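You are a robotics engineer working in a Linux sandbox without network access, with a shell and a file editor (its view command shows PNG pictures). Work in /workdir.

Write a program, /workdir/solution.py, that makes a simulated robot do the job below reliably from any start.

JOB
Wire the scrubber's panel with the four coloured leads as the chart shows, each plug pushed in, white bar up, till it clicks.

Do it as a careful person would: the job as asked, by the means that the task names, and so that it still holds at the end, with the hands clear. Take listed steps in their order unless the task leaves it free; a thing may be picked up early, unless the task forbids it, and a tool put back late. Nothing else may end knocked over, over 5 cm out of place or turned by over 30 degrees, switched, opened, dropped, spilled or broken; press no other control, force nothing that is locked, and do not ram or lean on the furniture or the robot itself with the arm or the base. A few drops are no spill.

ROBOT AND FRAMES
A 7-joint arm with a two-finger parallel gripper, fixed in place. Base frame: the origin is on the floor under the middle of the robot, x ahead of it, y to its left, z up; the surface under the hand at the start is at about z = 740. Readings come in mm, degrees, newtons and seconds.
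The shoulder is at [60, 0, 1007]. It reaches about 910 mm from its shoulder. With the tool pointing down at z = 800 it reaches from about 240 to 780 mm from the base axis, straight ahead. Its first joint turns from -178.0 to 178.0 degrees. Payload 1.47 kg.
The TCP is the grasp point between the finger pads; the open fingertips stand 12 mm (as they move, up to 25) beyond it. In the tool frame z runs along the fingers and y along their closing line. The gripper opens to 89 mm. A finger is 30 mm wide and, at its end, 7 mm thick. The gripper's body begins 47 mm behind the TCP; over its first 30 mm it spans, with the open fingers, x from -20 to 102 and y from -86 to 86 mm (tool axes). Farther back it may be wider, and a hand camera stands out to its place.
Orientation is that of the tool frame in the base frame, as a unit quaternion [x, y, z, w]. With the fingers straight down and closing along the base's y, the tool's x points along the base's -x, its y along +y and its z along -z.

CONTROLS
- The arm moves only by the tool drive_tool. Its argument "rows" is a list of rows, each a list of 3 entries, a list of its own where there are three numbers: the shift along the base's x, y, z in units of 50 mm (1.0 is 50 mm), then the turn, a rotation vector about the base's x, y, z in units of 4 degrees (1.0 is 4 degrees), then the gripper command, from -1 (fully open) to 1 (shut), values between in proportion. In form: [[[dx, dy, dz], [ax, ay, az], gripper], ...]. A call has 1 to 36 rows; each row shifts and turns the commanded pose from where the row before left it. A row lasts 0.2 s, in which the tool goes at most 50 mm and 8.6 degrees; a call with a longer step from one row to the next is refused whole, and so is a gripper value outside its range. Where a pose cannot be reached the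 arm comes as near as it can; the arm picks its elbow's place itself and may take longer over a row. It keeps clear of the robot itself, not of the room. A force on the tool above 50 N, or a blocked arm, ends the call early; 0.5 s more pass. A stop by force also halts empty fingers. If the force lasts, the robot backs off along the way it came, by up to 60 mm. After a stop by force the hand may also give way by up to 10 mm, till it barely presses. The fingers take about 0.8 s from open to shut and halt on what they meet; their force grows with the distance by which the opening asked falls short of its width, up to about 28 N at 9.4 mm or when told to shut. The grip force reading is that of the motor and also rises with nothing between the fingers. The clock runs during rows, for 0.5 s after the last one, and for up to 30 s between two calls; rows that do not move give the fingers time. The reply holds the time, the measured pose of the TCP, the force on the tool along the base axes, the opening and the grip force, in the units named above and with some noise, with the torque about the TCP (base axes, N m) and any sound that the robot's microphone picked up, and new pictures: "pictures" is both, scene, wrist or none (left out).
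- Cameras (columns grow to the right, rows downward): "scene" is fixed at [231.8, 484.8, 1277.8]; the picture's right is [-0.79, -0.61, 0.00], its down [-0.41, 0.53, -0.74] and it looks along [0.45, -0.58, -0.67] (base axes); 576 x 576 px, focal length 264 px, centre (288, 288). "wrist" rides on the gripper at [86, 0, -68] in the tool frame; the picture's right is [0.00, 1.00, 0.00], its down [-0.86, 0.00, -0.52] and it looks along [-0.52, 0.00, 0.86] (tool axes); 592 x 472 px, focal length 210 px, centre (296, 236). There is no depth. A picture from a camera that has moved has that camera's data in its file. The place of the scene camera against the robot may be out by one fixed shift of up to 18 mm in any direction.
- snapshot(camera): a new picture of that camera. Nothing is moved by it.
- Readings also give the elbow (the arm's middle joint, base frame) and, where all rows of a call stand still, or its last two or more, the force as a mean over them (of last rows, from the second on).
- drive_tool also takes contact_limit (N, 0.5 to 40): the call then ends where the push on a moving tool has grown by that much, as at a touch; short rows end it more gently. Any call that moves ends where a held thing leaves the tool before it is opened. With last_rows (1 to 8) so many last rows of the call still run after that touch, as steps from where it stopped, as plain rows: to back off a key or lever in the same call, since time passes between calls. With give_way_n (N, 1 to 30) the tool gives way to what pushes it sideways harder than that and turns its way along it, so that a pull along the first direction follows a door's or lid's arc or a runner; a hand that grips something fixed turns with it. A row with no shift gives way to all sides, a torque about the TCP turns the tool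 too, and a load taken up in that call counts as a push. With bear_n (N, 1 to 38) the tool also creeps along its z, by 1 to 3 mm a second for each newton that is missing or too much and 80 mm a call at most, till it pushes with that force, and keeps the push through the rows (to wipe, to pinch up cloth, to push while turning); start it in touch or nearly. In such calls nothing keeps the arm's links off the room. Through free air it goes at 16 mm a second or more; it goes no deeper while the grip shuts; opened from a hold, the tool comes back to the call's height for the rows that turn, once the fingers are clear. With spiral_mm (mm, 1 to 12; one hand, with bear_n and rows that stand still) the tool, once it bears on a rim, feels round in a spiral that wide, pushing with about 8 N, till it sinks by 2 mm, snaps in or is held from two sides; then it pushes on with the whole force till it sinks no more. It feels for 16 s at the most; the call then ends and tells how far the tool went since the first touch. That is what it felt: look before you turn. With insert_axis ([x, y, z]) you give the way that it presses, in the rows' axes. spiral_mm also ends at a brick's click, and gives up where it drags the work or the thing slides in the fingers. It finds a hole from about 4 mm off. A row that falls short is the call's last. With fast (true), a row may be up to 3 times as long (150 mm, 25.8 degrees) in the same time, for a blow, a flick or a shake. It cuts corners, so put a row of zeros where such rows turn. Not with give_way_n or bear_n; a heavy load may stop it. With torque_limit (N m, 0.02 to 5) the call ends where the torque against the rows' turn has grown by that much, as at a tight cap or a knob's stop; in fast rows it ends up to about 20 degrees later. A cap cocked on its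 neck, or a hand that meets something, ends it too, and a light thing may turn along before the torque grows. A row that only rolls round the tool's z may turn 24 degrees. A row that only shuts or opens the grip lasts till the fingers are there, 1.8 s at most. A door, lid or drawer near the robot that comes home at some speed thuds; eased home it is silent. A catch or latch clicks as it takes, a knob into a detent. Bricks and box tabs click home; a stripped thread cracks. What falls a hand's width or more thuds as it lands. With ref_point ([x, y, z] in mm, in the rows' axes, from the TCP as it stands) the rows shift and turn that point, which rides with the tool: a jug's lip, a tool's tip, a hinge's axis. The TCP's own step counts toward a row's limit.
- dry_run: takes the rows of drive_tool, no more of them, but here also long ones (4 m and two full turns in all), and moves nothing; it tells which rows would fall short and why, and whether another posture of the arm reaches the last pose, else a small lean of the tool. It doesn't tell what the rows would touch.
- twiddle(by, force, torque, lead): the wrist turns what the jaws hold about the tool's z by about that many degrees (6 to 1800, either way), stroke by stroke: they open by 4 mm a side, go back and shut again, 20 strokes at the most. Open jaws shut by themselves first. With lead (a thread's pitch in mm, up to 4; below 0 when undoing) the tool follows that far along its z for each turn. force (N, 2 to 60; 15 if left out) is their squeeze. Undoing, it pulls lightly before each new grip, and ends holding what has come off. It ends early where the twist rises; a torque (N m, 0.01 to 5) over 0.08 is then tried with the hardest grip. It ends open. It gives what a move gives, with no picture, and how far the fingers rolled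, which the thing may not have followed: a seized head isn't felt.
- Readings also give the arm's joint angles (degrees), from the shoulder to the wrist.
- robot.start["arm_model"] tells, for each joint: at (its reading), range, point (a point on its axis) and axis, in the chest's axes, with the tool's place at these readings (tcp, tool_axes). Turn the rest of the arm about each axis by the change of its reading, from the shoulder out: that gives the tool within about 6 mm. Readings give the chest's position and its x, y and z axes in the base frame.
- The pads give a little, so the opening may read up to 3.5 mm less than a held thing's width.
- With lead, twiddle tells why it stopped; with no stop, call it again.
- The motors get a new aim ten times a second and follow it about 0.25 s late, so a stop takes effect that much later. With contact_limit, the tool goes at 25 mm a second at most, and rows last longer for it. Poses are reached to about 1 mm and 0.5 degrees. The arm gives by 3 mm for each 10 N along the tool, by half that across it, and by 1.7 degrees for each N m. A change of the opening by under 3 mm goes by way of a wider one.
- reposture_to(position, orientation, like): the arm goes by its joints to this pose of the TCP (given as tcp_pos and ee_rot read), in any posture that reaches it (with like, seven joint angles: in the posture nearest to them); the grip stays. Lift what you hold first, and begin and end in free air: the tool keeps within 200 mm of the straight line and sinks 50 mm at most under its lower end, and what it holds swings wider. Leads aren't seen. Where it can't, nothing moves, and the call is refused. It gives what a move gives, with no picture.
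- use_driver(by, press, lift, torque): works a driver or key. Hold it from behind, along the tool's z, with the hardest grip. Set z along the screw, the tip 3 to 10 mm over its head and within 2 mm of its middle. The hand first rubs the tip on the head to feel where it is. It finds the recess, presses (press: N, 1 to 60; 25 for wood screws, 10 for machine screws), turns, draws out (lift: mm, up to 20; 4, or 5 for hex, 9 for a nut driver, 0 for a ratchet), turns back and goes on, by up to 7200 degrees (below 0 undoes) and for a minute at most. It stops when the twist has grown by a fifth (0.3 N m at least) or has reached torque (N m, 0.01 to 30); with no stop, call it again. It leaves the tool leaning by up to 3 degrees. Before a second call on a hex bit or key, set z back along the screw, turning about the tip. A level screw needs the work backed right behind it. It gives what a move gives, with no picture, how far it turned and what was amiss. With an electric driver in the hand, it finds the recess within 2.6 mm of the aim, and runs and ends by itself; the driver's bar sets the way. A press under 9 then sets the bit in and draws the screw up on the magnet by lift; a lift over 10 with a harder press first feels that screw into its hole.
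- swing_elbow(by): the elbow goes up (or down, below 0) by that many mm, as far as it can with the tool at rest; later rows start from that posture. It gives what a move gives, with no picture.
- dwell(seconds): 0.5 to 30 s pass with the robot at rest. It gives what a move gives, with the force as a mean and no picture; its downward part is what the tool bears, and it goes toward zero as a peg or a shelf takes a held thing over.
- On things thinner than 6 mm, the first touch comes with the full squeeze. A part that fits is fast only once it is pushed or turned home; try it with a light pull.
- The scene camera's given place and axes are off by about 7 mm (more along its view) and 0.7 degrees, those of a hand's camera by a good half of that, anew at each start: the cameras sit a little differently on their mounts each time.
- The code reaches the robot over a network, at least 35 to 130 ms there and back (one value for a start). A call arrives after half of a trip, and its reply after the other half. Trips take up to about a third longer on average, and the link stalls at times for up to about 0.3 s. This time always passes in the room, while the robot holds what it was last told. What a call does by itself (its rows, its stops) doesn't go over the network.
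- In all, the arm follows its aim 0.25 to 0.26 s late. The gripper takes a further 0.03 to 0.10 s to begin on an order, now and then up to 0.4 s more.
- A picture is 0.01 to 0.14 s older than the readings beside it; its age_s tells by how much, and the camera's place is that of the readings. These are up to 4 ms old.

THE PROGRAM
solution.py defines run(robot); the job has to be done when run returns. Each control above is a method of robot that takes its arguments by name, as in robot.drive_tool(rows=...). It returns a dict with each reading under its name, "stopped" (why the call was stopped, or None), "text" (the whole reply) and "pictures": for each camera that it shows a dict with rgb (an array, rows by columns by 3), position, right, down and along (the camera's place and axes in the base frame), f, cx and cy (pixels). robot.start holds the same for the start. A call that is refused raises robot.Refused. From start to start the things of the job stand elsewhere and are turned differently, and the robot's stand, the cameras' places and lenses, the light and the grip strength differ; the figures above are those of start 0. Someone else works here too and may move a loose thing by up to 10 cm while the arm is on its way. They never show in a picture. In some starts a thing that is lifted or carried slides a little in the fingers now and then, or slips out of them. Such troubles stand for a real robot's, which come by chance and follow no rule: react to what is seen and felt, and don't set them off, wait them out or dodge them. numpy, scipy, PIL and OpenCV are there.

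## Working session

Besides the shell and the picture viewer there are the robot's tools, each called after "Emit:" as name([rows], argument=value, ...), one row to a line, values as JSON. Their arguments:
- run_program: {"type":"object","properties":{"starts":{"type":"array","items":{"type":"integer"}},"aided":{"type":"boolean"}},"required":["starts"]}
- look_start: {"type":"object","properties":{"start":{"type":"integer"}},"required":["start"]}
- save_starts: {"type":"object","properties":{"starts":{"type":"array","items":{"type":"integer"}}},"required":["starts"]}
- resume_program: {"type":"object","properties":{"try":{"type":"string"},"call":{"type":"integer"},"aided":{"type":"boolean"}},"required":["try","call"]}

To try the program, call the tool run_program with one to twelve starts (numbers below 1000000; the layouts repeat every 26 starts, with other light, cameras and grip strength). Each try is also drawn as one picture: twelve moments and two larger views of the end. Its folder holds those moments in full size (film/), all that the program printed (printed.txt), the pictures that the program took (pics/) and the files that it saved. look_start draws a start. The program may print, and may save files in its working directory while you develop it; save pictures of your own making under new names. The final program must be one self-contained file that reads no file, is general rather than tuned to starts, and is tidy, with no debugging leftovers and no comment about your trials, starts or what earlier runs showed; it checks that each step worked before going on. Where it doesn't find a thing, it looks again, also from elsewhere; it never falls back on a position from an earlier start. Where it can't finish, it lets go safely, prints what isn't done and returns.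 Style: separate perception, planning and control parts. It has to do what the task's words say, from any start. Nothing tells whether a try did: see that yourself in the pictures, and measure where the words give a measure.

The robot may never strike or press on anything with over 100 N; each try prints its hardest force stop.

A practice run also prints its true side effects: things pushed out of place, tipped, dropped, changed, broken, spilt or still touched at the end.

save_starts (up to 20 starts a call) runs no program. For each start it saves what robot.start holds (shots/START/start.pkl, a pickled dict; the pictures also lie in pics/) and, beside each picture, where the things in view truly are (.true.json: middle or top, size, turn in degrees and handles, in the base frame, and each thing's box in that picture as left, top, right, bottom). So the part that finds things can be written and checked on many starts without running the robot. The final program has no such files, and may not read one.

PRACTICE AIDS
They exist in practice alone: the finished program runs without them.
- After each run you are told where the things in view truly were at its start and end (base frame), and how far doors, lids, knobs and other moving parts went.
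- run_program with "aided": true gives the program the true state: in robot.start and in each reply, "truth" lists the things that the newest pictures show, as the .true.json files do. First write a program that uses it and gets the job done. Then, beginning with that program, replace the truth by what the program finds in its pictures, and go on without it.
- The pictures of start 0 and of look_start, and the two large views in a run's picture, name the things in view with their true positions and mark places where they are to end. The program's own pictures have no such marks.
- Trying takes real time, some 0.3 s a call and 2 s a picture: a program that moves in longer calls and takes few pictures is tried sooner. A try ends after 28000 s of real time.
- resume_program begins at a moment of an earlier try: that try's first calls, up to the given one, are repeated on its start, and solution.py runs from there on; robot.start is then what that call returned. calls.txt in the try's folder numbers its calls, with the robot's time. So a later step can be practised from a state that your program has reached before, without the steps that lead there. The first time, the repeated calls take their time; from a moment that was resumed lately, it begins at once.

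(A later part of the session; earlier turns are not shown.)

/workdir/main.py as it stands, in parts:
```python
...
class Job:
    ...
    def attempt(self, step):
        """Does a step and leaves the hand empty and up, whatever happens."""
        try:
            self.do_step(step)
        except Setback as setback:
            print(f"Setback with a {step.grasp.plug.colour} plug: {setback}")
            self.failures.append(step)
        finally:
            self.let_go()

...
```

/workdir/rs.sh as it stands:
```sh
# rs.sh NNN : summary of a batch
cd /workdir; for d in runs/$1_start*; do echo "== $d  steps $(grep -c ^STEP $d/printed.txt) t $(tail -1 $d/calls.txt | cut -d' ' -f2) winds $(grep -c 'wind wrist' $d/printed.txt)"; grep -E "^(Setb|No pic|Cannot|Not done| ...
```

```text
      socket 6 [-1. -0.  0.] -0.7 match 0.88 1
      socket 7 [-1.  -0.1  0.3] -1.7 match 0.92 2
SURVEY 9 views 61 to 65 t 575.2 seated [0, 1, 2, 3, 4, 5, 6, 7] clicked [0, 1, 2, 3, 4, 5, 6, 7]
All eight plugs are home.

start 11: the program ran to its end; ended at 985 s after 490 calls; force stops 0; side effects: none; picture: runs/014_start11/film.png
truly, at the start (base frame, mm): red lead middle [427.0, -80.0, 743.0]; red plug middle [505.0, 19.0, 748.0], turned -151.0 degrees; red plug middle [554.0, -73.0, 748.0], turned -144.0 degrees; blue lead middle [314.0, 154.0, 743.0]; blue plug middle [436.0, 186.0, 748.0], turned 157.0 degrees; blue plug middle [418.0, 83.0, 748.0], turned -180.0 degrees; yellow lead middle [417.0, -388.0, 743.0]; yellow plug middle [537.0, -347.0, 748.0], turned 169.0 degrees; yellow plug middle [527.0, -450.0, 748.0], turned 173.0 degrees; green lead middle [327.0, -104.0, 744.0]; green plug middle [437.0, -42.0, 748.0], turned -176.0 degrees;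 green plug middle [445.0, -153.0, 748.0], turned -175.0 degrees; wiring chart middle [859.0, -110.0, 910.0], turned -91.0 degrees
truly, at the end (base frame, mm): red lead middle [467.0, 56.0, 764.0]; red plug middle [562.0, 190.0, 780.0], turned -50.0 degrees; red plug middle [562.0, -75.0, 780.0], turned -95.0 degrees; blue lead middle [458.0, -17.0, 760.0]; blue plug middle [562.0, 90.0, 780.0], turned -81.0 degrees; blue plug middle [562.0, -125.0, 780.0], turned 48.0 degrees; yellow lead middle [467.0, -157.0, 763.0]; yellow plug middle [562.0, -25.0, 780.0], turned 23.0 degrees; yellow plug middle [562.0, -290.0, 781.0], turned 158.0 degrees; green lead middle [458.0, -282.0, 759.0]; green plug middle [562.0, -175.0, 780.0], turned 99.0 degrees; green plug middle [562.0, -390.0, 780.0], turned -15.0 degrees
.0/0.0 hand [-66. 163.  26.] [34.  0.  0.] to [-38. 190.  60.] t 869.0
   close blue [-61.2 165.7   7.6] yaw 34.5 pitch 1.2 roll 0.7 match 0.88
   down [ 0.1  0.1 -0.9]
   gap 22.2 22.1 held [  5.2   0.  -18.2] [-61, 48, 71, 128, -62, 53, -164]
   in hand: off [ 3.9  0.  -2.7] pitch -1.6
   at [-17.5   0.1   0.6] held [  5.6  -0.1 -17.7]
      t 903.4  heard None stop stopped in row 7: the force on the tool changed by as much as was asked; the commanded pos [-0.3, -0.7, -0.5]
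   touched [-10.1   0.4   0.9]
      t 917.0  heard snap stop stopped in row 4: it sank and bears again, or is held from two sides; the commanded pose i [0.3, -0.7, -1.6]
   pushed [ 0.4 -0.6 -0.5] snap 1 [-45, 46, 64, 112, -49, 62, -138]
      socket 3 [-1.1  0.6 -0. ] 0.2 match 0.92 1
      socket 4 [-1.3  0.5  0.1] 0.3 match 0.91 2
      socket 5 [-1.5  0.1  0.2] 0.2 match 0.91 2
      socket 7 [-1.4  0.1  0. ] 0.6 match 0.92 1
SURVEY 16 views 99 to 101 t 928.8 seated [0, 1, 2, 3, 4, 5, 7] clicked [0, 1, 2, 3, 4, 5, 7]
   plug yellow [ -56.5 -163.     9.9] yaw -34.0 pitch -7.2 roll 3.8 match 0.86
      option yellow 6 regret 0.0 cover 0.0 burden 0.0 0.5
STEP insert yellow body -> 6 side 1 gap 36.0 cost 0.0/0.5 hand [ -58. -162.   29.] [-34.   7.   0.] to [ -38. -190.   59.] t 928.8
   wind wrist 1 was -1 [-104, 46, 73, 96, -45, 74, -172]
   close yellow [ -56.2 -162.8    9.9] yaw -34.1 pitch -7.2 roll 3.8 match 0.83
   down [ 0.6  0.1 -1. ]
   gap 21.9 22.0 held [  4.1   0.  -17.9] [-5, 35, -28, 107, 22, 51, 170]
   in hand: off [ 3.4  0.1 -3.8] pitch -4.7
   at [-17.5  -0.    0.4] held [  3.8   0.  -18.3]
      t 962.6  heard None stop stopped in row 6: the force on the tool changed by as much as was asked; the commanded pos [1.4, 2.6, 0.8]
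   touched [-10.4   0.2   0.7]
      t 966.2  heard snap stop stopped in row 4: it sank and bears again, or is held from two sides; the commanded pose i [-0.4, 0.8, -0.4]
   pushed [-0.   0.4  0.6] snap 1 [-9, 39, -25, 94, 16, 57, 141]
      socket 0 [-2.3 -0.5 -0.2] 2.2 match 0.88 2
      socket 1 [-1.6 -0.5 -0.1] 3.5 match 0.9 1
      socket 2 [-2.3 -0.3 -0. ] 0.7 match 0.89 2
      socket 3 [-1.7 -0.2  0.3] 0.0 match 0.91 2
      socket 4 [-1.9 -0.   0.3] 0.7 match 0.91 2
      socket 5 [-1.6 -0.4  0.1] 0.4 match 0.92 2
      socket 6 [-1.1 -0.2  0. ] -0.9 match 0.88 1
      socket 7 [-1.4 -0.2  0.1] 0.5 match 0.91 2
SURVEY 17 views 104 to 108 t 984.7 seated [0, 1, 2, 3, 4, 5, 6, 7] clicked [0, 1, 2, 3, 4, 5, 6, 7]
All eight plugs are home.

start 12: the program ran to its end; ended at 916 s after 443 calls; force stops 0; side effects: none; picture: runs/014_start12/film.png
truly, at the start (base frame, mm): red lead middle [390.0, 304.0, 743.0]; red plug middle [454.0, 414.0, 748.0], turned -135.0 degrees; red plug middle [502.0, 344.0, 748.0], turned -134.0 degrees; blue lead middle [187.0, 324.0, 741.0]; blue plug middle [246.0, 435.0, 748.0], turned -154.0 degrees; blue plug middle [310.0, 353.0, 748.0], turned -138.0 degrees; yellow lead middle [621.0, -32.0, 743.0]; yellow plug middle [620.0, 95.0, 748.0], turned -123.0 degrees; yellow plug middle [715.0, 52.0, 748.0], turned -112.0 degrees; green lead middle [487.0, 239.0, 743.0]; green plug middle [582.0, 321.0, 748.0], turned -157.0 degrees; green plug middle [612.0, 221.0, 748.0], turned -169.0 degrees
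truly, at the end (base frame, mm): red lead middle [397.0, 406.0, 762.0]; red plug middle [369.0, 567.0, 781.0], turned -113.0 degrees; red plug middle [556.0, 380.0, 780.0], turned 150.0 degrees; blue lead middle [443.0, 347.0, 761.0]; blue plug middle [440.0, 496.0, 781.0], turned -128.0 degrees; blue plug middle [592.0, 344.0, 780.0], turned 160.0 degrees; yellow lead middle [547.0, 253.0, 767.0]; yellow plug middle [521.0, 415.0, 780.0], turned -154.0 degrees; green lead middle [626.0, 161.0, 763.0]; green plug middle [626.0, 307.0, 781.0], turned -143.0 degrees
 [0, 1, 2, 3, 4, 5, 7]
   plug yellow [-229.3 -125.7   15.9] yaw -80.8 pitch 1.3 roll 10.4 match 0.85
      option yellow 6 regret 0.0 cover 0.0 burden 0.0 None
      remedy yellow 6 ('lay', 'body', 1.8)
STEP lay yellow body -> None side -1 gap 36.0 cost 0.0/11.1 hand [-233. -121.   33.] [-81.  -0.  10.] to [-135. -159.   27.] t 806.9
   close yellow [-231.  -124.4   15.6] yaw -81.0 pitch 1.2 roll 10.4 match 0.86
   down [-1.1 -0.2 -0.6]
   gap 22.9 28.2 held [  5.5   0.  -21.9] [-38, 23, 48, 137, -26, 21, -115]
      t 836.0  heard None stop stopped in row 13: the force on the tool changed by as much as was asked; the commanded po [-0.8, -0.2, 1.0]
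      socket 3 [-1.   0.9  0. ] -0.4 match 0.92 1
      socket 4 [-1.   0.9  0.2] -1.0 match 0.91 2
      socket 5 [-2.2  0.1  0.3] -0.9 match 0.91 2
      socket 7 [-1.2 -0.2  0.1] -1.4 match 0.92 1
SURVEY 14 views 91 to 93 t 847.2 seated [0, 1, 2, 3, 4, 5, 7] clicked [0, 1, 2, 3, 4, 5, 7]
   plug yellow [-117.7 -157.4    9.5] yaw -50.7 pitch -5.9 roll 0.3 match 0.84
      option yellow 6 regret 0.0 cover 0.0 burden 0.0 2.1
STEP insert yellow body -> 6 side 1 gap 36.0 cost 0.0/2.1 hand [-121. -153.   27.] [-51.   0.   0.] to [ -40. -190.   57.] t 847.2
   wind wrist 1 was -1 [-26, 50, 52, 68, -38, 78, -174]
   close yellow [-117.7 -157.5    9.4] yaw -50.8 pitch -5.9 roll 0.3 match 0.82
   down [-0.8 -0.3 -1. ]
   gap 22.1 28.4 held [  6.    0.  -16.3] [-107, -82, 95, 97, 83, 84, 164]
   in hand: off [ 0.6 -1.2 -2.3] pitch -2.7
   at [-17.4  -0.4   1.3] held [  5.1  -1.3 -17.2]
      t 887.5  heard None stop stopped in row 8: the force on the tool changed by as much as was asked; the commanded pos [-0.9, 0.4, -0.8]
   touched [-10.2   0.1   0.5]
      t 891.1  heard snap stop stopped in row 4: it sank and bears again, or is held from two sides; the commanded pose i [-1.7, 0.1, -1.0]
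   pushed [-0.7  0.3  0.4] snap 1 [-126, -81, 98, 64, 81, 86, 125]
   wind wrist 1 was 1 [-132, -70, 92, 70, 71, 95, 112]
      socket 0 [-1.2  0.2  0.3] -1.9 match 0.88 2
      socket 1 [-0.6  0.4  0. ] 1.3 match 0.9 1
      socket 2 [-1.3  0.   0.2] -1.8 match 0.88 2
      socket 3 [-1.1  0.4  0.3] -0.2 match 0.91 2
      socket 4 [-1.4  0.4  0.5] -0.9 match 0.91 2
      socket 5 [-2.2 -0.4  0.4] -1.8 match 0.9 2
      socket 6 [-1. -0.  0.] -1.4 match 0.88 1
      socket 7 [-1.  -0.2  0.3] -2.6 match 0.9 2
SURVEY 15 views 96 to 100 t 916.1 seated [0, 1, 2, 3, 4, 5, 6, 7] clicked [0, 1, 2, 3, 4, 5, 6, 7]
All eight plugs are home.

start 14: the program ran to its end; ended at 1349 s after 610 calls; force stops 0; side effects: none; picture: runs/014_start14/film.png
truly, at the start (base frame, mm): red lead middle [429.0, -158.0, 743.0]; red plug middle [538.0, -93.0, 748.0], turned -170.0 degrees; red plug middle [550.0, -196.0, 748.0], turned -169.0 degrees; blue lead middle [468.0, 188.0, 743.0]; blue plug middle [594.0, 191.0, 748.0], turned 157.0 degrees; blue plug middle [554.0, 95.0, 748.0], turned 162.0 degrees; yellow lead middle [315.0, -410.0, 743.0]; yellow plug middle [440.0, -391.0, 748.0], turned 138.0 degrees; yellow plug middle [412.0, -491.0, 748.0], turned 175.0 degrees; green lead middle [385.0, -321.0, 743.0]; green plug middle [488.0, -275.0, 748.0], turned 4.0 degrees; green plug middle [508.0, -377.0, 748.0], turned -32.0 degrees
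truly, at the end (base frame, mm): red lead middle [467.0, -43.0, 766.0]; red plug middle [562.0, 90.0, 780.0], turned 139.0 degrees; red plug middle [561.0, -175.0, 781.0], turned 177.0 degrees; blue lead middle [458.0, -118.0, 761.0]; blue plug middle [562.0, -10.0, 780.0], turned -71.0 degrees; blue plug middle [562.0, -225.0, 781.0], turned -178.0 degrees; yellow lead middle [466.0, -258.0, 764.0]; yellow plug middle [562.0, -125.0, 781.0], turned 161.0 degrees; yellow plug middle [562.0, -390.0, 780.0], turned -136.0 degrees; green lead middle [460.0, -364.0, 761.0]; green plug middle [562.0, -275.0, 780.0], turned -107.0 degrees; green plug middle [561.0, -489.0, 780.0], turned -174.0 degrees
yaw 45.9 pitch 2.2 roll 4.1 match 0.53
   down [-0.8  0.4 -1.7]
   gap 22.1 27.7 held [ 15.    0.  -22.4] [26, 20, -39, 135, 39, 31, 89]
   in hand: off [-3.1  0.8  2.3] pitch -4.9
   at [-17.2  -0.3  -0.1] held [ 14.7   0.7 -22.8]
      t 1252.3  heard None stop stopped in row 8: the force on the tool changed by as much as was asked; the commanded pos [-1.5, 0.3, 0.3]
   touched [-9.9  0.  -1.1]
      t 1258.6  heard snap stop stopped in row 4: it sank and bears again, or is held from two sides; the commanded pose i [-1.1, -0.8, -1.3]
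   pushed [-1.  -0.2  2.6] snap 1 [23, 32, -47, 113, 30, 50, 140]
      socket 1 [-0.5 -0.  -0. ] 1.0 match 0.9 1
      socket 2 [-1.5 -0.3  0.3] -3.1 match 0.87 2
      socket 3 [-1.9  0.1  1.3] -5.6 match 0.86 2
      socket 4 [-1.3  0.   0.9] -4.1 match 0.89 2
      socket 5 [-1.2 -0.1  0.1] -0.2 match 0.91 2
      socket 6 [-1.2  0.  -0.1] -0.7 match 0.88 2
      socket 7 [-1.9  1.3  0.1] 2.1 match 0.89 2
SURVEY 16 views 137 to 143 t 1283.8 seated [1, 2, 3, 4, 5, 6, 7] clicked [1, 2, 3, 4, 5, 6, 7]
   plug red [-70.5 157.6   8.5] yaw 18.2 pitch 1.1 roll 4.8 match 0.86
      option red 0 regret 0.0 cover 0.0 burden 0.0 14.0
      remedy red 0 ('lay', 'body', 13.0)
STEP insert red body -> 0 side 1 gap 27.0 cost 14.0/14.0 hand [-76. 156.  31.] [18.  0.  0.] to [-38. 290.  63.] t 1283.8
   close red [-70.6 157.8   8.5] yaw 18.5 pitch 1.1 roll 4.8 match 0.89
   down [0.  0.1 1.3]
   gap 22.0 27.4 held [  6.2   0.  -23.3] [42, 22, -46, 134, 29, 34, 135]
   in hand: off [ 1.   0.7 -1.9] pitch -8.1
   at [-16.9  -0.5   0. ] held [  5.8   0.7 -23.8]
      t 1322.9  heard None stop stopped in row 8: the force on the tool changed by as much as was asked; the commanded pos [1.0, -1.2, -3.7]
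   touched [-8.3 -0.3 -1.8]
      t 1331.5  heard snap stop stopped in row 4: it sank and bears again, or is held from two sides; the commanded pose i [-2.0, -1.0, 0.1]
   pushed [-1.5 -0.2  0.7] snap 1 [58, 29, -50, 120, 33, 44, 168]
      socket 0 [-1.1 -0.1  0. ] 0.1 match 0.88 2
      socket 1 [-0.6 -0.2 -0. ] 2.2 match 0.9 1
      socket 2 [-1.5 -0.3  0.3] -2.8 match 0.87 2
      socket 3 [-1.7  0.7  1. ] -4.8 match 0.87 2
      socket 4 [-1.5  0.1  0.9] -3.5 match 0.9 2
      socket 5 [-1.1 -0.1  0. ] 0.2 match 0.92 2
      socket 6 [-1.1 -0.1  0. ] -0.3 match 0.88 1
      socket 7 [-1.4  1.1  0.1] 3.5 match 0.89 2
SURVEY 17 views 146 to 150 t 1348.8 seated [0, 1, 2, 3, 4, 5, 6, 7] clicked [0, 1, 2, 3, 4, 5, 6, 7]
All eight plugs are home.
```

```bash
cd /workdir && sh rs.sh 014 105 | cut -c1-105 | awk '{print}' | sed -e 's/Setback with a //' -e 's/ -> None side.*cost/ /' -e 's/ hand .*//' | awk '/^==/{printf "\n%s\n",$0;next}{printf "%s; ",$0}' | cut -c1-1500
```

```text
== runs/014_start1  steps 15 t 832.0 winds 3
STEP drag red cable  6.0/18.5; red plug: the arm was stopped: stopped in row 8: the force on the tool changed by as much ; STEP drag red cable  2.5/14.9; yellow plug: something is under the fingers; STEP press green body -> 7 side 1 gap 31.0 cost 1.8/1.8;    pulled [ 0.   0.  -0.1]; STEP lay yellow body  11.7/18.1; STEP drag yellow cable  5.7/16.7; yellow plug: the fingers did not close on the plug's cable alone; STEP drag yellow cable  9.7/22.0; 
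== runs/014_start10  steps 9 t 575.2 winds 4
STEP lay yellow body  9.2/16.1; 
== runs/014_start11  steps 17 t 984.7 winds 6
STEP drag red cable  12.0/22.0; red plug: the fingers did not close on the plug's cable alone; STEP drag red cable  4.5/18.8; red plug: the arm was stopped: stopped in row 5: the force on the tool changed by as much ;       t 498.8  heard pop stop None [0.1, 0.2, -0.5]; STEP press red body -> 0 side 1 gap 31.0 cost 1.0/1.0;    pulled [-0.   0.1  0. ]; STEP press yellow body -> 2 side 1 gap 31.0 cost 1.0/1.0;    pulled [0. 0. 0.]; STEP press blue body -> 4 side 1 gap 31.0 cost 1.0/1.0;    pulled [ 0.  -0.1 -0.1]; STEP press green body -> 5 side 1 gap 31.0 cost 1.0/1.0;    pulled [0. 0. 0.]; STEP press green body -> 7 side 1 gap 31.0 cost 1.0/1.0;    pulled [-0.1 -0.   0. ]; STEP lay yellow body  1.8/11.8; 
== runs/014_start12  steps 15 t 916.1 winds 9
blue plug: the arm was stopped: stopped in row 4: the held thing left the tool; the comman; STEP lay yellow body  1.5/12.2; yellow plug: the arm was stopped: stopped in row 13: the force on the tool changed by as m;       t 542.1  heard pop stop None [0.1, 0.8, -0.3]; STEP drag yellow cable  3.0/16.2;    pulled [ 0.1 -0.1 -0.2]; STEP press green body -> 7 side 1 gap 31.0 cost 2.4/2.4; STEP drag yellow cable  4.0/16.1; STEP lay yellow body  0.0/11.1; 
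== runs/014_start14  steps 16 t 1348.8 winds 13
red plug: the plug has slid too far in the fingers; blue plug: the arm was stopped: stopped in row 2: the force on the tool changed by as much; blue plug: the arm was stopped: stopped in row 2: the force on the tool changed by as much; blue plug: the arm was stopped: stopped in row 2: the force on the tool changed by as much; blue plug: the arm was stopped: stopped in row 2: the force on the tool changed by as much; STEP lay blue body  0.0/12.3; blue plug: the arm was stopped: stopped in row 2: the force on the tool changed by as much; blue plug: the arm was stopped: stopped in row 2: the force on the tool changed by as much; STEP drag blue body  0.0/14.0; 
== runs/014_start2  steps 15 t 901.4 winds 8
green plug: the plug has slid too far in the fingers; STEP lay red body  7.0/20.8; STEP lay red body  0.0/18.8; STEP lay red body  0.0/10.7; STEP lay red body  0.0/10.7; STEP lay red body  0.0/10.7; STEP lay red body  0.0/10.7; 
== runs/014_start3  steps 28 t 2272.3 winds 27
blue plug: the arm was stopped: stopped in row 4: the held thing left the tool; the comman; blue plug: the plug has slid too far in the fingers; STEP roll blue boot  0.9/26.9; blue plug: the plug is no longer where it was; STEP roll blue boot  0.0/13.4; blue plug: out of reach; STEP roll blue boot  0.0/28.9; blue plug: out of reach; STEP roll blue boot  0.0/15.1; blue plug: out of reach; STEP roll blue boot  0.0/11.2; blue plug: out of reach; STEP roll blue boot  0.0/17.9; blue plug: the plug is no longer where it was; STEP drag blue body  4.6/34.7; blue plug: something is under the fingers; STEP drag blue cable  5.5/27.3; STEP drag blue body  0.0/21.7; blue plug: the plug is no longer where it was; STEP roll blue boot  0.0/18.7; blue plug: out of reach; STEP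 roll blue boot  0.0/11.0; blue plug: out of reach; STEP drag blue body  0.0/25.3; blue plug: the plug is no longer where it was; STEP drag blue body  0.0/20.2; blue plug: the plug is no longer where it was; STEP roll blue boot  0.0/12.1; blue plug: out of reach; STEP drag blue body  0.0/21.9; blue plug: the plug is no longer where it was; STEP roll blue boot  0.0/13.1; blue plug: out of reach; STEP drag blue cable  3.4/14.7; STEP drag blue cable  3.9/16.9; 
== runs/014_start5  steps 14 t 870.0 winds 8
red plug: the plug has slid too far in the fingers; STEP lay green body  12.6/18.8; STEP lay green body  0.8/12.0; STEP lay green body  0.8/12.1; STEP drag green cable  7.9/19.1; green plug: the fingers did not close on the plug's cable alone; STEP drag green cable  4.0/18.3; 
== runs/014_start6  steps 13 t 732.1 winds 4
yellow plug: the plug is no longer where it was; STEP drag yellow cable  2.5/14.6; STEP drag yellow cable  3.3/16.4; STEP lay yellow body  0.0/12.3; STEP lay yellow body  2.4/13.0; 
== runs/014_start7  steps 12 t 1181.2 winds 16
blue plug: the plug has slid too far in the fingers; STEP roll blue boot  0.0/31.3; blue plug: out of reach; STEP roll blue boot  0.0/31.6; blue plug: out of reach; STEP drag blue body  0.8/22.7; blue plug: the plug is no longer where it was; 
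== runs/014_start8  steps 15 t 968.5 winds 10
STEP drag blue cable  3.5/15.6; No picture from there: the arm fell short; blue plug: the plug has slid too far in the fingers; blue plug: the arm fell short; STEP lay yellow body  3.8/13.4;    pulled [-0.2 -0.1  0. ]; STEP press yellow body -> 6 side 1 gap 31.0 cost 1.8/1.8;    pulled [-0.1  0.  -0.1]; STEP press yellow body -> 6 side 1 gap 31.0 cost 1.8/1.8;    pulled [-0.1  0.2 -0.1]; STEP press yellow body -> 6 side 1 gap 31.0 cost 1.0/1.5; 
== runs/014_start9  steps 8 t 667.1 winds 12
```

```bash
cd /workdir && for p in "1 3" "8 6" "12 5"; do set -- $p; echo "== start $1 socket $2"; grep -E "socket $2 \[|^STEP|heard (pop|snap)|pushed" runs/014_start$1/printed.txt | sed -e 's/ side.*//' -e 's/stop stopped.*//' -e 's/match.*//' | awk -v s="-> $2" 'index($0,s){f=1} f' | tr -s ' ' | tr '\n' '|' | cut -c1-1800; echo; done
```

```text
== start 1 socket 3
STEP insert red body -> 3| t 228.5 heard snap | pushed [-1.9 0. 1.5] snap 1 [-35, 27, 17, 111, -12, 47, 169]| socket 3 [-1.6 -0.2 0.9] -2.9 |STEP insert blue body -> 1| t 284.2 heard snap | pushed [-0.9 0. 0.9] snap 1 [65, 60, -78, 116, 65, 69, 138]| socket 3 [-1.7 0.1 0.9] -2.4 |STEP insert green body -> 7| t 338.8 heard snap | pushed [-1.4 0.6 2.3] snap 1 [-21, 71, -57, 53, 56, 78, 115]| socket 3 [-1.1 0.1 -0. ] -0.3 |STEP drag red cable -> None| socket 3 [-2.7 -0.4 1.4] -4.8 |STEP drag red cable -> None| socket 3 [-2.7 -0.5 1.5] -5.1 |STEP insert red body -> 0| t 503.6 heard snap | pushed [-1.2 0.3 1.3] snap 1 [76, 75, -87, 112, 76, 84, 146]| socket 3 [-2. 1.5 0.1] -5.3 |STEP insert yellow body -> 2| socket 3 [-2.3 1.5 0.1] -5.4 |STEP press green body -> 7| pushed [-2.3 0.9 2.4] snap 0 [-19, 74, -65, 52, 63, 82, 114]| socket 3 [-2.1 1.6 0.1] -4.9 |STEP lay yellow body ->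 None| socket 3 [-2.1 1.7 0.1] -4.5 |STEP insert yellow body -> 6| t 694.9 heard snap | pushed [-1.5 -0. 2.1] snap 1 [4, 58, -62, 90, 65, 65, 106]| socket 3 [-2.2 1.2 0. ] -2.6 |STEP drag yellow cable -> None| socket 3 [-1.9 1.3 -0. ] -2.7 |STEP drag yellow cable -> None| socket 3 [-1.7 1.5 0. ] -2.7 |STEP insert yellow body -> 2| t 813.7 heard snap | pushed [-1.3 0.5 1.2] snap 1 [40, 41, -59, 114, 43, 54, 139]| socket 3 [-2.6 1.4 1. ] -2.8 |

== start 8 socket 6
STEP insert yellow body -> 6| pushed [-5.5 -0.2 3.9] snap 0 [37, 65, -35, 47, 31, 85, 148]| socket 6 [-4.1 -2.4 0.8] -6.8 |STEP press yellow body -> 6| pushed [-3.1 -0.6 1.9] snap 0 [50, 59, -44, 69, 39, 69, 143]| socket 6 [-3. -2.3 0.8] -6.2 |STEP press yellow body -> 6| pushed [-2.1 -1.1 0.7] snap 0 [50, 56, -44, 74, 42, 65, 137]| socket 6 [-2.4 -1.6 0.6] -3.3 |STEP insert blue body -> 4| t 902.5 heard snap | pushed [-0.9 -0.2 0.9] snap 1 [15, 44, 29, 87, -24, 56, -175]| socket 6 [-3.4 1. 0.7] -5.8 |STEP press yellow body -> 6| t 951.6 heard snap | pushed [-0.9 -1.6 1.2] snap 1 [20, 50, 6, 70, -6, 62, 160]| socket 6 [-0.7 -0.7 0.1] -2.2 |

== start 12 socket 5
STEP insert green body -> 5| t 345.6 heard snap | pushed [-1.2 0.2 1.6] snap 1 [26, 47, 4, 76, -4, 61, 166]| socket 5 [-1.4 0.2 0.9] -4.5 |STEP insert blue body -> 4| t 414.9 heard snap | pushed [-1.7 0.6 1.8] snap 1 [68, 54, -53, 85, 50, 65, 140]| socket 5 [-1.4 0.4 0.8] -4.1 |STEP insert blue body -> 1| t 472.0 heard snap | pushed [-1. 0.7 2.3] snap 1 [88, 57, -53, 81, 46, 69, 164]| socket 5 [-0.6 -0.4 0. ] -0.6 |STEP lay yellow body -> None| t 542.1 heard pop stop None [0.1, 0.8, -0.3]| socket 5 [-1.8 -0.1 0.4] -0.6 |STEP drag yellow cable -> None| socket 5 [-1.9 -0.2 0.3] -1.1 |STEP insert yellow body -> 2| t 658.4 heard snap | pushed [-1. 0.3 0.8] snap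 1 [55, 42, -18, 86, 14, 56, 168]| socket 5 [-1.8 0.7 0.3] -2.0 |STEP insert green body -> 7| pushed [-6.3 0.8 1.2] snap 0 [14, 74, -16, 26, 21, 80, 142]| socket 5 [-2.2 0.3 0.2] -1.1 |STEP press green body -> 7| t 750.1 heard snap | pushed [-0.7 1.7 0.5] snap 1 [19, 57, -15, 62, 23, 53, 135]| socket 5 [-2. -0. 0.3] -1.3 |STEP drag yellow cable -> None| socket 5 [-2. -0. 0.3] -0.2 |STEP lay yellow body -> None| socket 5 [-2.2 0.1 0.3] -0.9 |STEP insert yellow body -> 6| t 891.1 heard snap | pushed [-0.7 0.3 0.4] snap 1 [-126, -81, 98, 64, 81, 86, 125]| socket 5 [-2.2 -0.4 0.4] -1.8 |
```

```bash
cd /workdir && for s in 2 3 5 7 8 14; do echo "== $s"; grep -B7 "slid too far" runs/014_start$s/printed.txt | grep -E "^STEP|gap [0-9]|in hand|close|heard" | cut -c1-150; done; for s in 8 12; do echo "== $s"; grep -B9 -m1 "snap 0" runs/014_start$s/printed.txt | cut -c1-170; done
```

```text
== 2
STEP insert green body -> 7 side 1 gap 36.0 cost 0.0/0.5 hand [-89. -85.  26.] [-31.   0.   0.] to [ -39. -290.   59.] t 48.4
   close green [-84.5 -87.2   8.3] yaw -31.2 pitch -0.2 roll 2.8 match 0.85
   gap 22.0 27.6 held [  5.1   0.  -18. ] [-88, -66, 108, 104, 69, 69, 162]
   in hand: off [ 4.4  1.  -5. ] pitch 8.2
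== 3
STEP insert blue body -> 4 side 1 gap 36.0 cost 0.0/3.0 hand [-90. 236.  29.] [-5.  0.  6.] to [-38. -25.  62.] t 306.8
   close blue [-84.3 237.8   8.2] yaw -5.4 pitch 0.5 roll 6.2 match 0.88
   gap 22.0 25.4 held [  4.9   0.  -20.9] [102, 48, -54, 106, 56, 55, 162]
   in hand: off [ 4.2 -0.2 -8.7] pitch 30.3
      t 354.4  heard None stop stopped in row 9: the force on the tool changed by as much as was asked; the commanded pos [1.4, 0.8, 0.4]
== 5
STEP insert red body -> 3 side -1 gap 36.0 cost 0.0/2.8 hand [-70.  66.  26.] [-40.   0.   0.] to [-38.  25.  59.] t 272.4
   close red [-66.2  62.5   8. ] yaw -39.8 pitch 0.5 roll 5.3 match 0.87
   gap 22.0 27.5 held [  4.9   0.  -18.4] [48, 34, -8, 106, 7, 41, -150]
   in hand: off [ 0.6 -1.1 -6.8] pitch 15.0
      t 317.1  heard None stop stopped in row 14: the force on the tool changed by as much as was asked; the commanded po [-0.3, -0.6, 1.6]
== 7
STEP insert blue body -> 4 side 1 gap 36.0 cost 0.8/0.8 hand [-45. 232.  28.] [29. -8.  0.] to [-42. -25.  61.] t 214.6
   close blue [-36.8 236.2   8.4] yaw 28.9 pitch 0.4 roll 1.1 match 0.84
   gap 21.9 27.6 held [  6.1   0.  -20.5] [94, 37, -43, 116, 48, 37, 125]
   in hand: off [ 4.1 -0.7 -4.7] pitch 30.6
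      t 266.1  heard None stop stopped in row 10: the force on the tool changed by as much as was asked; the commanded po [0.8, -0.5, 2.0]
== 8
STEP insert blue body -> 4 side 1 gap 36.0 cost 0.8/0.8 hand [-226.  179.   29.] [ 1. 11.  0.] to [-37. -25.  60.] t 372.7
   close blue [-225.   178.9    8.4] yaw -4.0 pitch -11.2 roll 2.5 match 0.85
   gap 22.4 27.3 held [  4.7   0.  -18.3] [-55, -45, 111, 125, 52, 62, 161]
   in hand: off [ 5.2  1.1 -3.9] pitch 1.2
== 14
STEP insert red body -> 3 side 1 gap 36.0 cost 0.0/0.0 hand [-31.   3.  26.] [7. 0. 0.] to [-38.  25.  59.] t 49.0
   close red [-25.1   3.7   8.1] yaw 7.9 pitch 0.3 roll 3.0 match 0.80
   gap 21.9 27.8 held [  5.    0.  -18.2] [-150, -46, 123, 112, 51, 52, 116]
   in hand: off [ 2.1  1.1 -2.9] pitch -7.1
== 8
STEP insert yellow body -> 6 side 1 gap 36.0 cost 0.0/0.0 hand [ -76. -156.   30.] [-43.   0.  10.] to [ -39. -190.   63.] t 704.7
   close yellow [ -69.2 -156.9    8.1] yaw -43.1 pitch -0.1 roll 9.8 match 0.83
   down [0.7 0.2 0.5]
   gap 23.1 27.5 held [  4.6   0.  -23.5] [55, 46, -41, 98, 49, 52, 169]
   in hand: off [ 1.6  0.9 -0.8] pitch -3.5
   at [-16.9  -0.3   0.5] held [  4.9   0.8 -23.1]
      t 733.0  heard None stop stopped in row 6: the force on the tool changed by as much as was asked; the commanded pos [-0.1, -0.4, -0.8]
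   touched [-11.2  -0.7  -0.7]
      t 743.1  heard None stop stopped in row 4: it sank and bears again, or is held from two sides; the commanded pose i [-0.7, -1.3, 0.5]
   pushed [-5.5 -0.2  3.9] snap 0 [37, 65, -35, 47, 31, 85, 148]
== 12
      option green 7 regret 9.4 cover 0.0 burden 0.0 2.0
STEP insert green body -> 7 side 1 gap 36.0 cost 0.8/11.4 hand [-114. -249.   33.] [-45.  -8.  11.] to [ -42. -290.   65.] t 670.4
   close green [-104.9 -251.6    8.5] yaw -43.4 pitch -0.4 roll 10.8 match 0.81
   down [-0.4  0.5  0.2]
   gap 23.4 27.8 held [  5.9   0.  -26.1] [27, 42, -22, 96, 38, 41, 162]
   in hand: off [ 2.1 -1.5 -2.9] pitch 0.3
   at [-17.   -0.4  -0. ] held [  5.6  -1.5 -26.4]
      t 697.0  heard None stop stopped in row 8: the force on the tool changed by as much as was asked; the commanded pos [-0.3, -0.3, -0.2]
   touched [-9.9 -0.2  0.3]
   pushed [-6.3  0.8  1.2] snap 0 [14, 74, -16, 26, 21, 80, 142]
```

```bash
cd /workdir && wc -l src/*.py && cat src/a_model.py && cat src/z_dev.py && cat build.sh rs.sh sub.py exp.sh
```

```text
  121 src/a_model.py
  245 src/b_perception.py
  404 src/c_plugs.py
  477 src/d_planning.py
  454 src/e_control.py
   56 src/z_dev.py
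 1757 total
"""Wires the scrubber's panel as its chart shows.

The file has four parts: the shapes of the things, perception, planning and control.
Lengths are in mm, angles in degrees, and a pose is a 4 x 4 matrix.

Panel frame: the origin is on the table under the middle of the sockets' fronts; x points into
the sockets, y to the left, z up.
Plug frame: the origin is the plug's middle; x points along its nose, z to its white bar.
"""
import functools
import itertools
from dataclasses import dataclass, replace

import cv2
import numpy as np
from scipy import ndimage
from scipy.optimize import least_squares
from scipy.spatial.transform import Rotation

# ======================================================================================
# Shapes
# ======================================================================================

TABLE_Z = 740.0
SHOULDER = np.array([60.0, 0.0, 1007.0])

SOCKET_NAMES = ("PUMP", "VALVE", "1", "2", "3", "4", "FLOAT", "HOURS")
SOCKET_Y = (290.0, 190.0, 75.0, 25.0, -25.0, -75.0, -190.0, -290.0)
SOCKET_Z = 40.0
LABEL_X = 14.0

# The leads' colours, as red, green and blue relative to the table's colour.
COLOURS = {
    "red": np.array([1.10, 0.37, 0.39]),
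    "yellow": np.array([1.30, 1.15, 0.38]),
    "green": np.array([0.35, 0.90, 0.59]),
    "blue": np.array([0.33, 0.55, 1.20]),
}

# A plug's body has a nose in front, and behind it a boot from which the cable comes.
PLUG_TIP, PLUG_FRONT, PLUG_BACK, PLUG_TAIL = 23.0, 12.0, -14.0, -23.0
PLUG_HALF_WIDTH, PLUG_HALF_HEIGHT = 10.5, 8.0
CABLE_LENGTH = 390.0

FULL_GAP = 89.0
FINGER_HALF_WIDTH, FINGER_THICKNESS, FINGER_LENGTH = 15.0, 7.0, 25.0


def pose(position=(0, 0, 0), yaw=0.0, pitch=0.0, roll=0.0):
    """A pose whose x axis is turned left by yaw and raised by pitch, then rolled about itself."""
    matrix = np.eye(4)
    matrix[:3, :3] = Rotation.from_euler("ZYX", [yaw, -pitch, roll], degrees=True).as_matrix()
    matrix[:3, 3] = position
    return matrix


def nudge(step):
    """The pose for a shift (first three numbers) and a rotation vector (last three)."""
    matrix = np.eye(4)
    matrix[:3, :3] = cv2.Rodrigues(np.radians(np.asarray(step[3:6], float)))[0]
    matrix[:3, 3] = step[:3]
    return matrix


def shifted(frame, shift):
    moved = frame.copy()
    moved[:3, 3] += shift
    return moved


def inverse(frame):
    return np.linalg.inv(frame)


def transform(frame, points):
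    return np.asarray(points, float) @ frame[:3, :3].T + frame[:3, 3]


def heading(frame):
    return np.degrees(np.arctan2(frame[1, 0], frame[0, 0]))


def direction(yaw):
    yaw = np.radians(yaw)
    return np.stack([np.cos(yaw), np.sin(yaw), np.zeros_like(yaw)], axis=-1)


def distance(one, other):
    return float(np.linalg.norm(one[:3, 3] - other[:3, 3]))


def wrap(angle):
    return (angle + 180.0) % 360.0 - 180.0


def corners(xs, ys, zs):
    return np.array(list(itertools.product(xs, ys, zs)), float)


def socket_pose(socket):
    """The pose of a plug that is home in this socket."""
    return pose([-PLUG_FRONT, SOCKET_Y[socket], SOCKET_Z])


# The hand frame is the tool frame turned over: its origin is the TCP, x points away from the
# camera and z from the fingertips up to the wrist. A level hand has its fingers straight down.
TOOL_IN_HAND = np.diag([-1.0, 1.0, -1.0, 1.0])
CAMERA_IN_HAND = np.array([-86.0, 0.0, 68.0])


def finger_boxes(gap):
    """Boxes (x, y and z ranges, hand frame) around both fingers: tips, shanks and knuckles."""
    tip = -np.interp(gap, [22, 40, 65, FULL_GAP], [FINGER_LENGTH, 23.8, 19.5, 12.0])
    inner = gap / 2
    left = [
        ((-15, 15), (inner, inner + FINGER_THICKNESS), (tip, tip + 16)),
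        ((-15, 15), (inner, inner + 14), (tip + 16, tip + 38)),
        ((-18, 18), (inner, inner + 24), (tip + 38, tip + 54)),
        ((-20, 20), (min(inner, 15), min(inner + 42, 86)), (tip + 54, tip + 66)),
    ]
    return left + [(xs, (-ys[1], -ys[0]), zs) for xs, ys, zs in left]


# DEV
import pickle as _pickle
_views = []


def describe(plug):
    return "%s %s yaw %.1f pitch %.1f roll %.1f match %.2f" % (
        plug.colour, plug.place.round(1), heading(plug.pose), plug.pitch, plug.roll, plug.match)


def log(*items):
    print(*items)


_n = [0]


def log_reply(reply):
    if reply.get("heard") or reply["stopped"]:
        print("      t", reply["time_s"], "LIMIT" if "out of reach" in reply["text"] else "", "heard", reply.get("heard"), "stop", str(reply["stopped"])[:90], reply["contact_force"])


def log_view(arm):
    _views.append((arm.reply["pictures"]["wrist"]["position"], arm.gap, arm.reply["time_s"]))


def log_fit(fit):
    print("panel", fit.panel[:3, 3].round(2), round(heading(fit.panel), 2), "mount", fit.mount[:3, 3].round(2),
          Rotation.from_matrix(fit.mount[:3, :3]).as_rotvec(degrees=True).round(2), "agreement", round(fit.agreement, 2))


_surveys = []


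def log_table(job):
    n = len(_views)
    print("SURVEY", len(_surveys), "views", n - len(job.views), "to", n - 1, "t", job.arm.reply["time_s"], "seated", sorted(job.table.seated), "clicked", sorted(job.clicked))
    for plug in job.table.loose:
        print("   plug", describe(plug))
    _surveys.append(dict(first=n - len(job.views), last=n - 1, side=job.arm.side, failures=[(f.kind, f.grasp.part, f.grasp.plug.pose.copy(), f.grasp.hand.copy()) for f in job.failures],
                         loose=[(p.colour, p.pose.copy(), p.match) for p in job.table.loose],
                         seated={s: (p.colour, p.pose.copy(), p.match) for s, p in job.table.seated.items()}))
    _pickle.dump(dict(views=_views, surveys=_surveys, frame=job.arm.frame, mount=job.arm.mount, tc=job.arm.table_colour, wiring=job.wiring), open("dev.pkl", "wb"))


def log_step(step, arm):
    g = step.grasp
    print("STEP", step.kind, g.plug.colour, g.part, "->", step.socket, "side", step.side, "gap", g.gap, "cost %.1f/%.1f" % (g.cost, step.cost),
          "hand", g.hand[:3, 3].round(), Rotation.from_matrix(g.hand[:3, :3]).as_euler("ZYX", degrees=True).round(),
          "to", step.path and step.path[-1][:3, 3].round(), "t", arm.reply["time_s"])


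def joints(arm):
    return np.round(arm.reply["joint angles"]).astype(int).tolist()
cd /workdir; cat src/*.py > main.py
# rs.sh NNN : summary of a batch
cd /workdir; for d in runs/$1_start*; do echo "== $d  steps $(grep -c ^STEP $d/printed.txt) t $(tail -1 $d/calls.txt | cut -d' ' -f2) winds $(grep -c 'wind wrist' $d/printed.txt)"; grep -E "^(Setb|No pic|Cannot|Not done|Traceback|STEP (lay|drag|roll|press))|heard pop|LIMIT|pulled" $d/printed.txt | cut -c1-${2:-130}; done
def sub(path, old, new):
    path='/workdir/src/'+{'a':'a_model','b':'b_perception','c':'c_plugs','d':'d_planning','e':'e_control','z':'z_dev'}[path]+'.py'
    s=open(path).read(); assert s.count(old)==1, (path, s.count(old), old); open(path,'w').write(s.replace(old,new))
# exp.sh run file : builds solution.py = main + calibration of run + experiment
cd /workdir; sh build.sh; python3 - "$1" "$2" <<'P'
import sys,pickle,numpy as np
d=pickle.load(open(f'runs/{sys.argv[1]}/dev.pkl','rb'))
s=open('main.py').read()+f'''
def prepared(robot):
    job=Job(robot); a=job.arm
    a.frame=np.array({d['frame'].tolist()}); a.mount=np.array({d['mount'].tolist()}); a.table_colour=np.array({d['tc'].tolist()}); job.wiring={d['wiring']}
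    a.grip=1.0 if robot.start['grip_force']>10 else 1-2*robot.start['finger_gap']/FULL_GAP
    return job,a
def show(a,tag,held=np.eye(4),ref=np.zeros(3)):
    h=a.hand@held
    print(tag,'t',a.reply['time_s'],(h[:3,3]-ref).round(1),Rotation.from_matrix(h[:3,:3]).as_euler('ZYX',degrees=True).round(1),'F',(a.frame[:3,:3].T@a.reply['contact_force']).round(1),'gap',a.gap,'J',np.round(a.reply['joint angles']).astype(int).tolist())
'''+open(sys.argv[2]).read()
open('solution.py','w').write(s)
P
```

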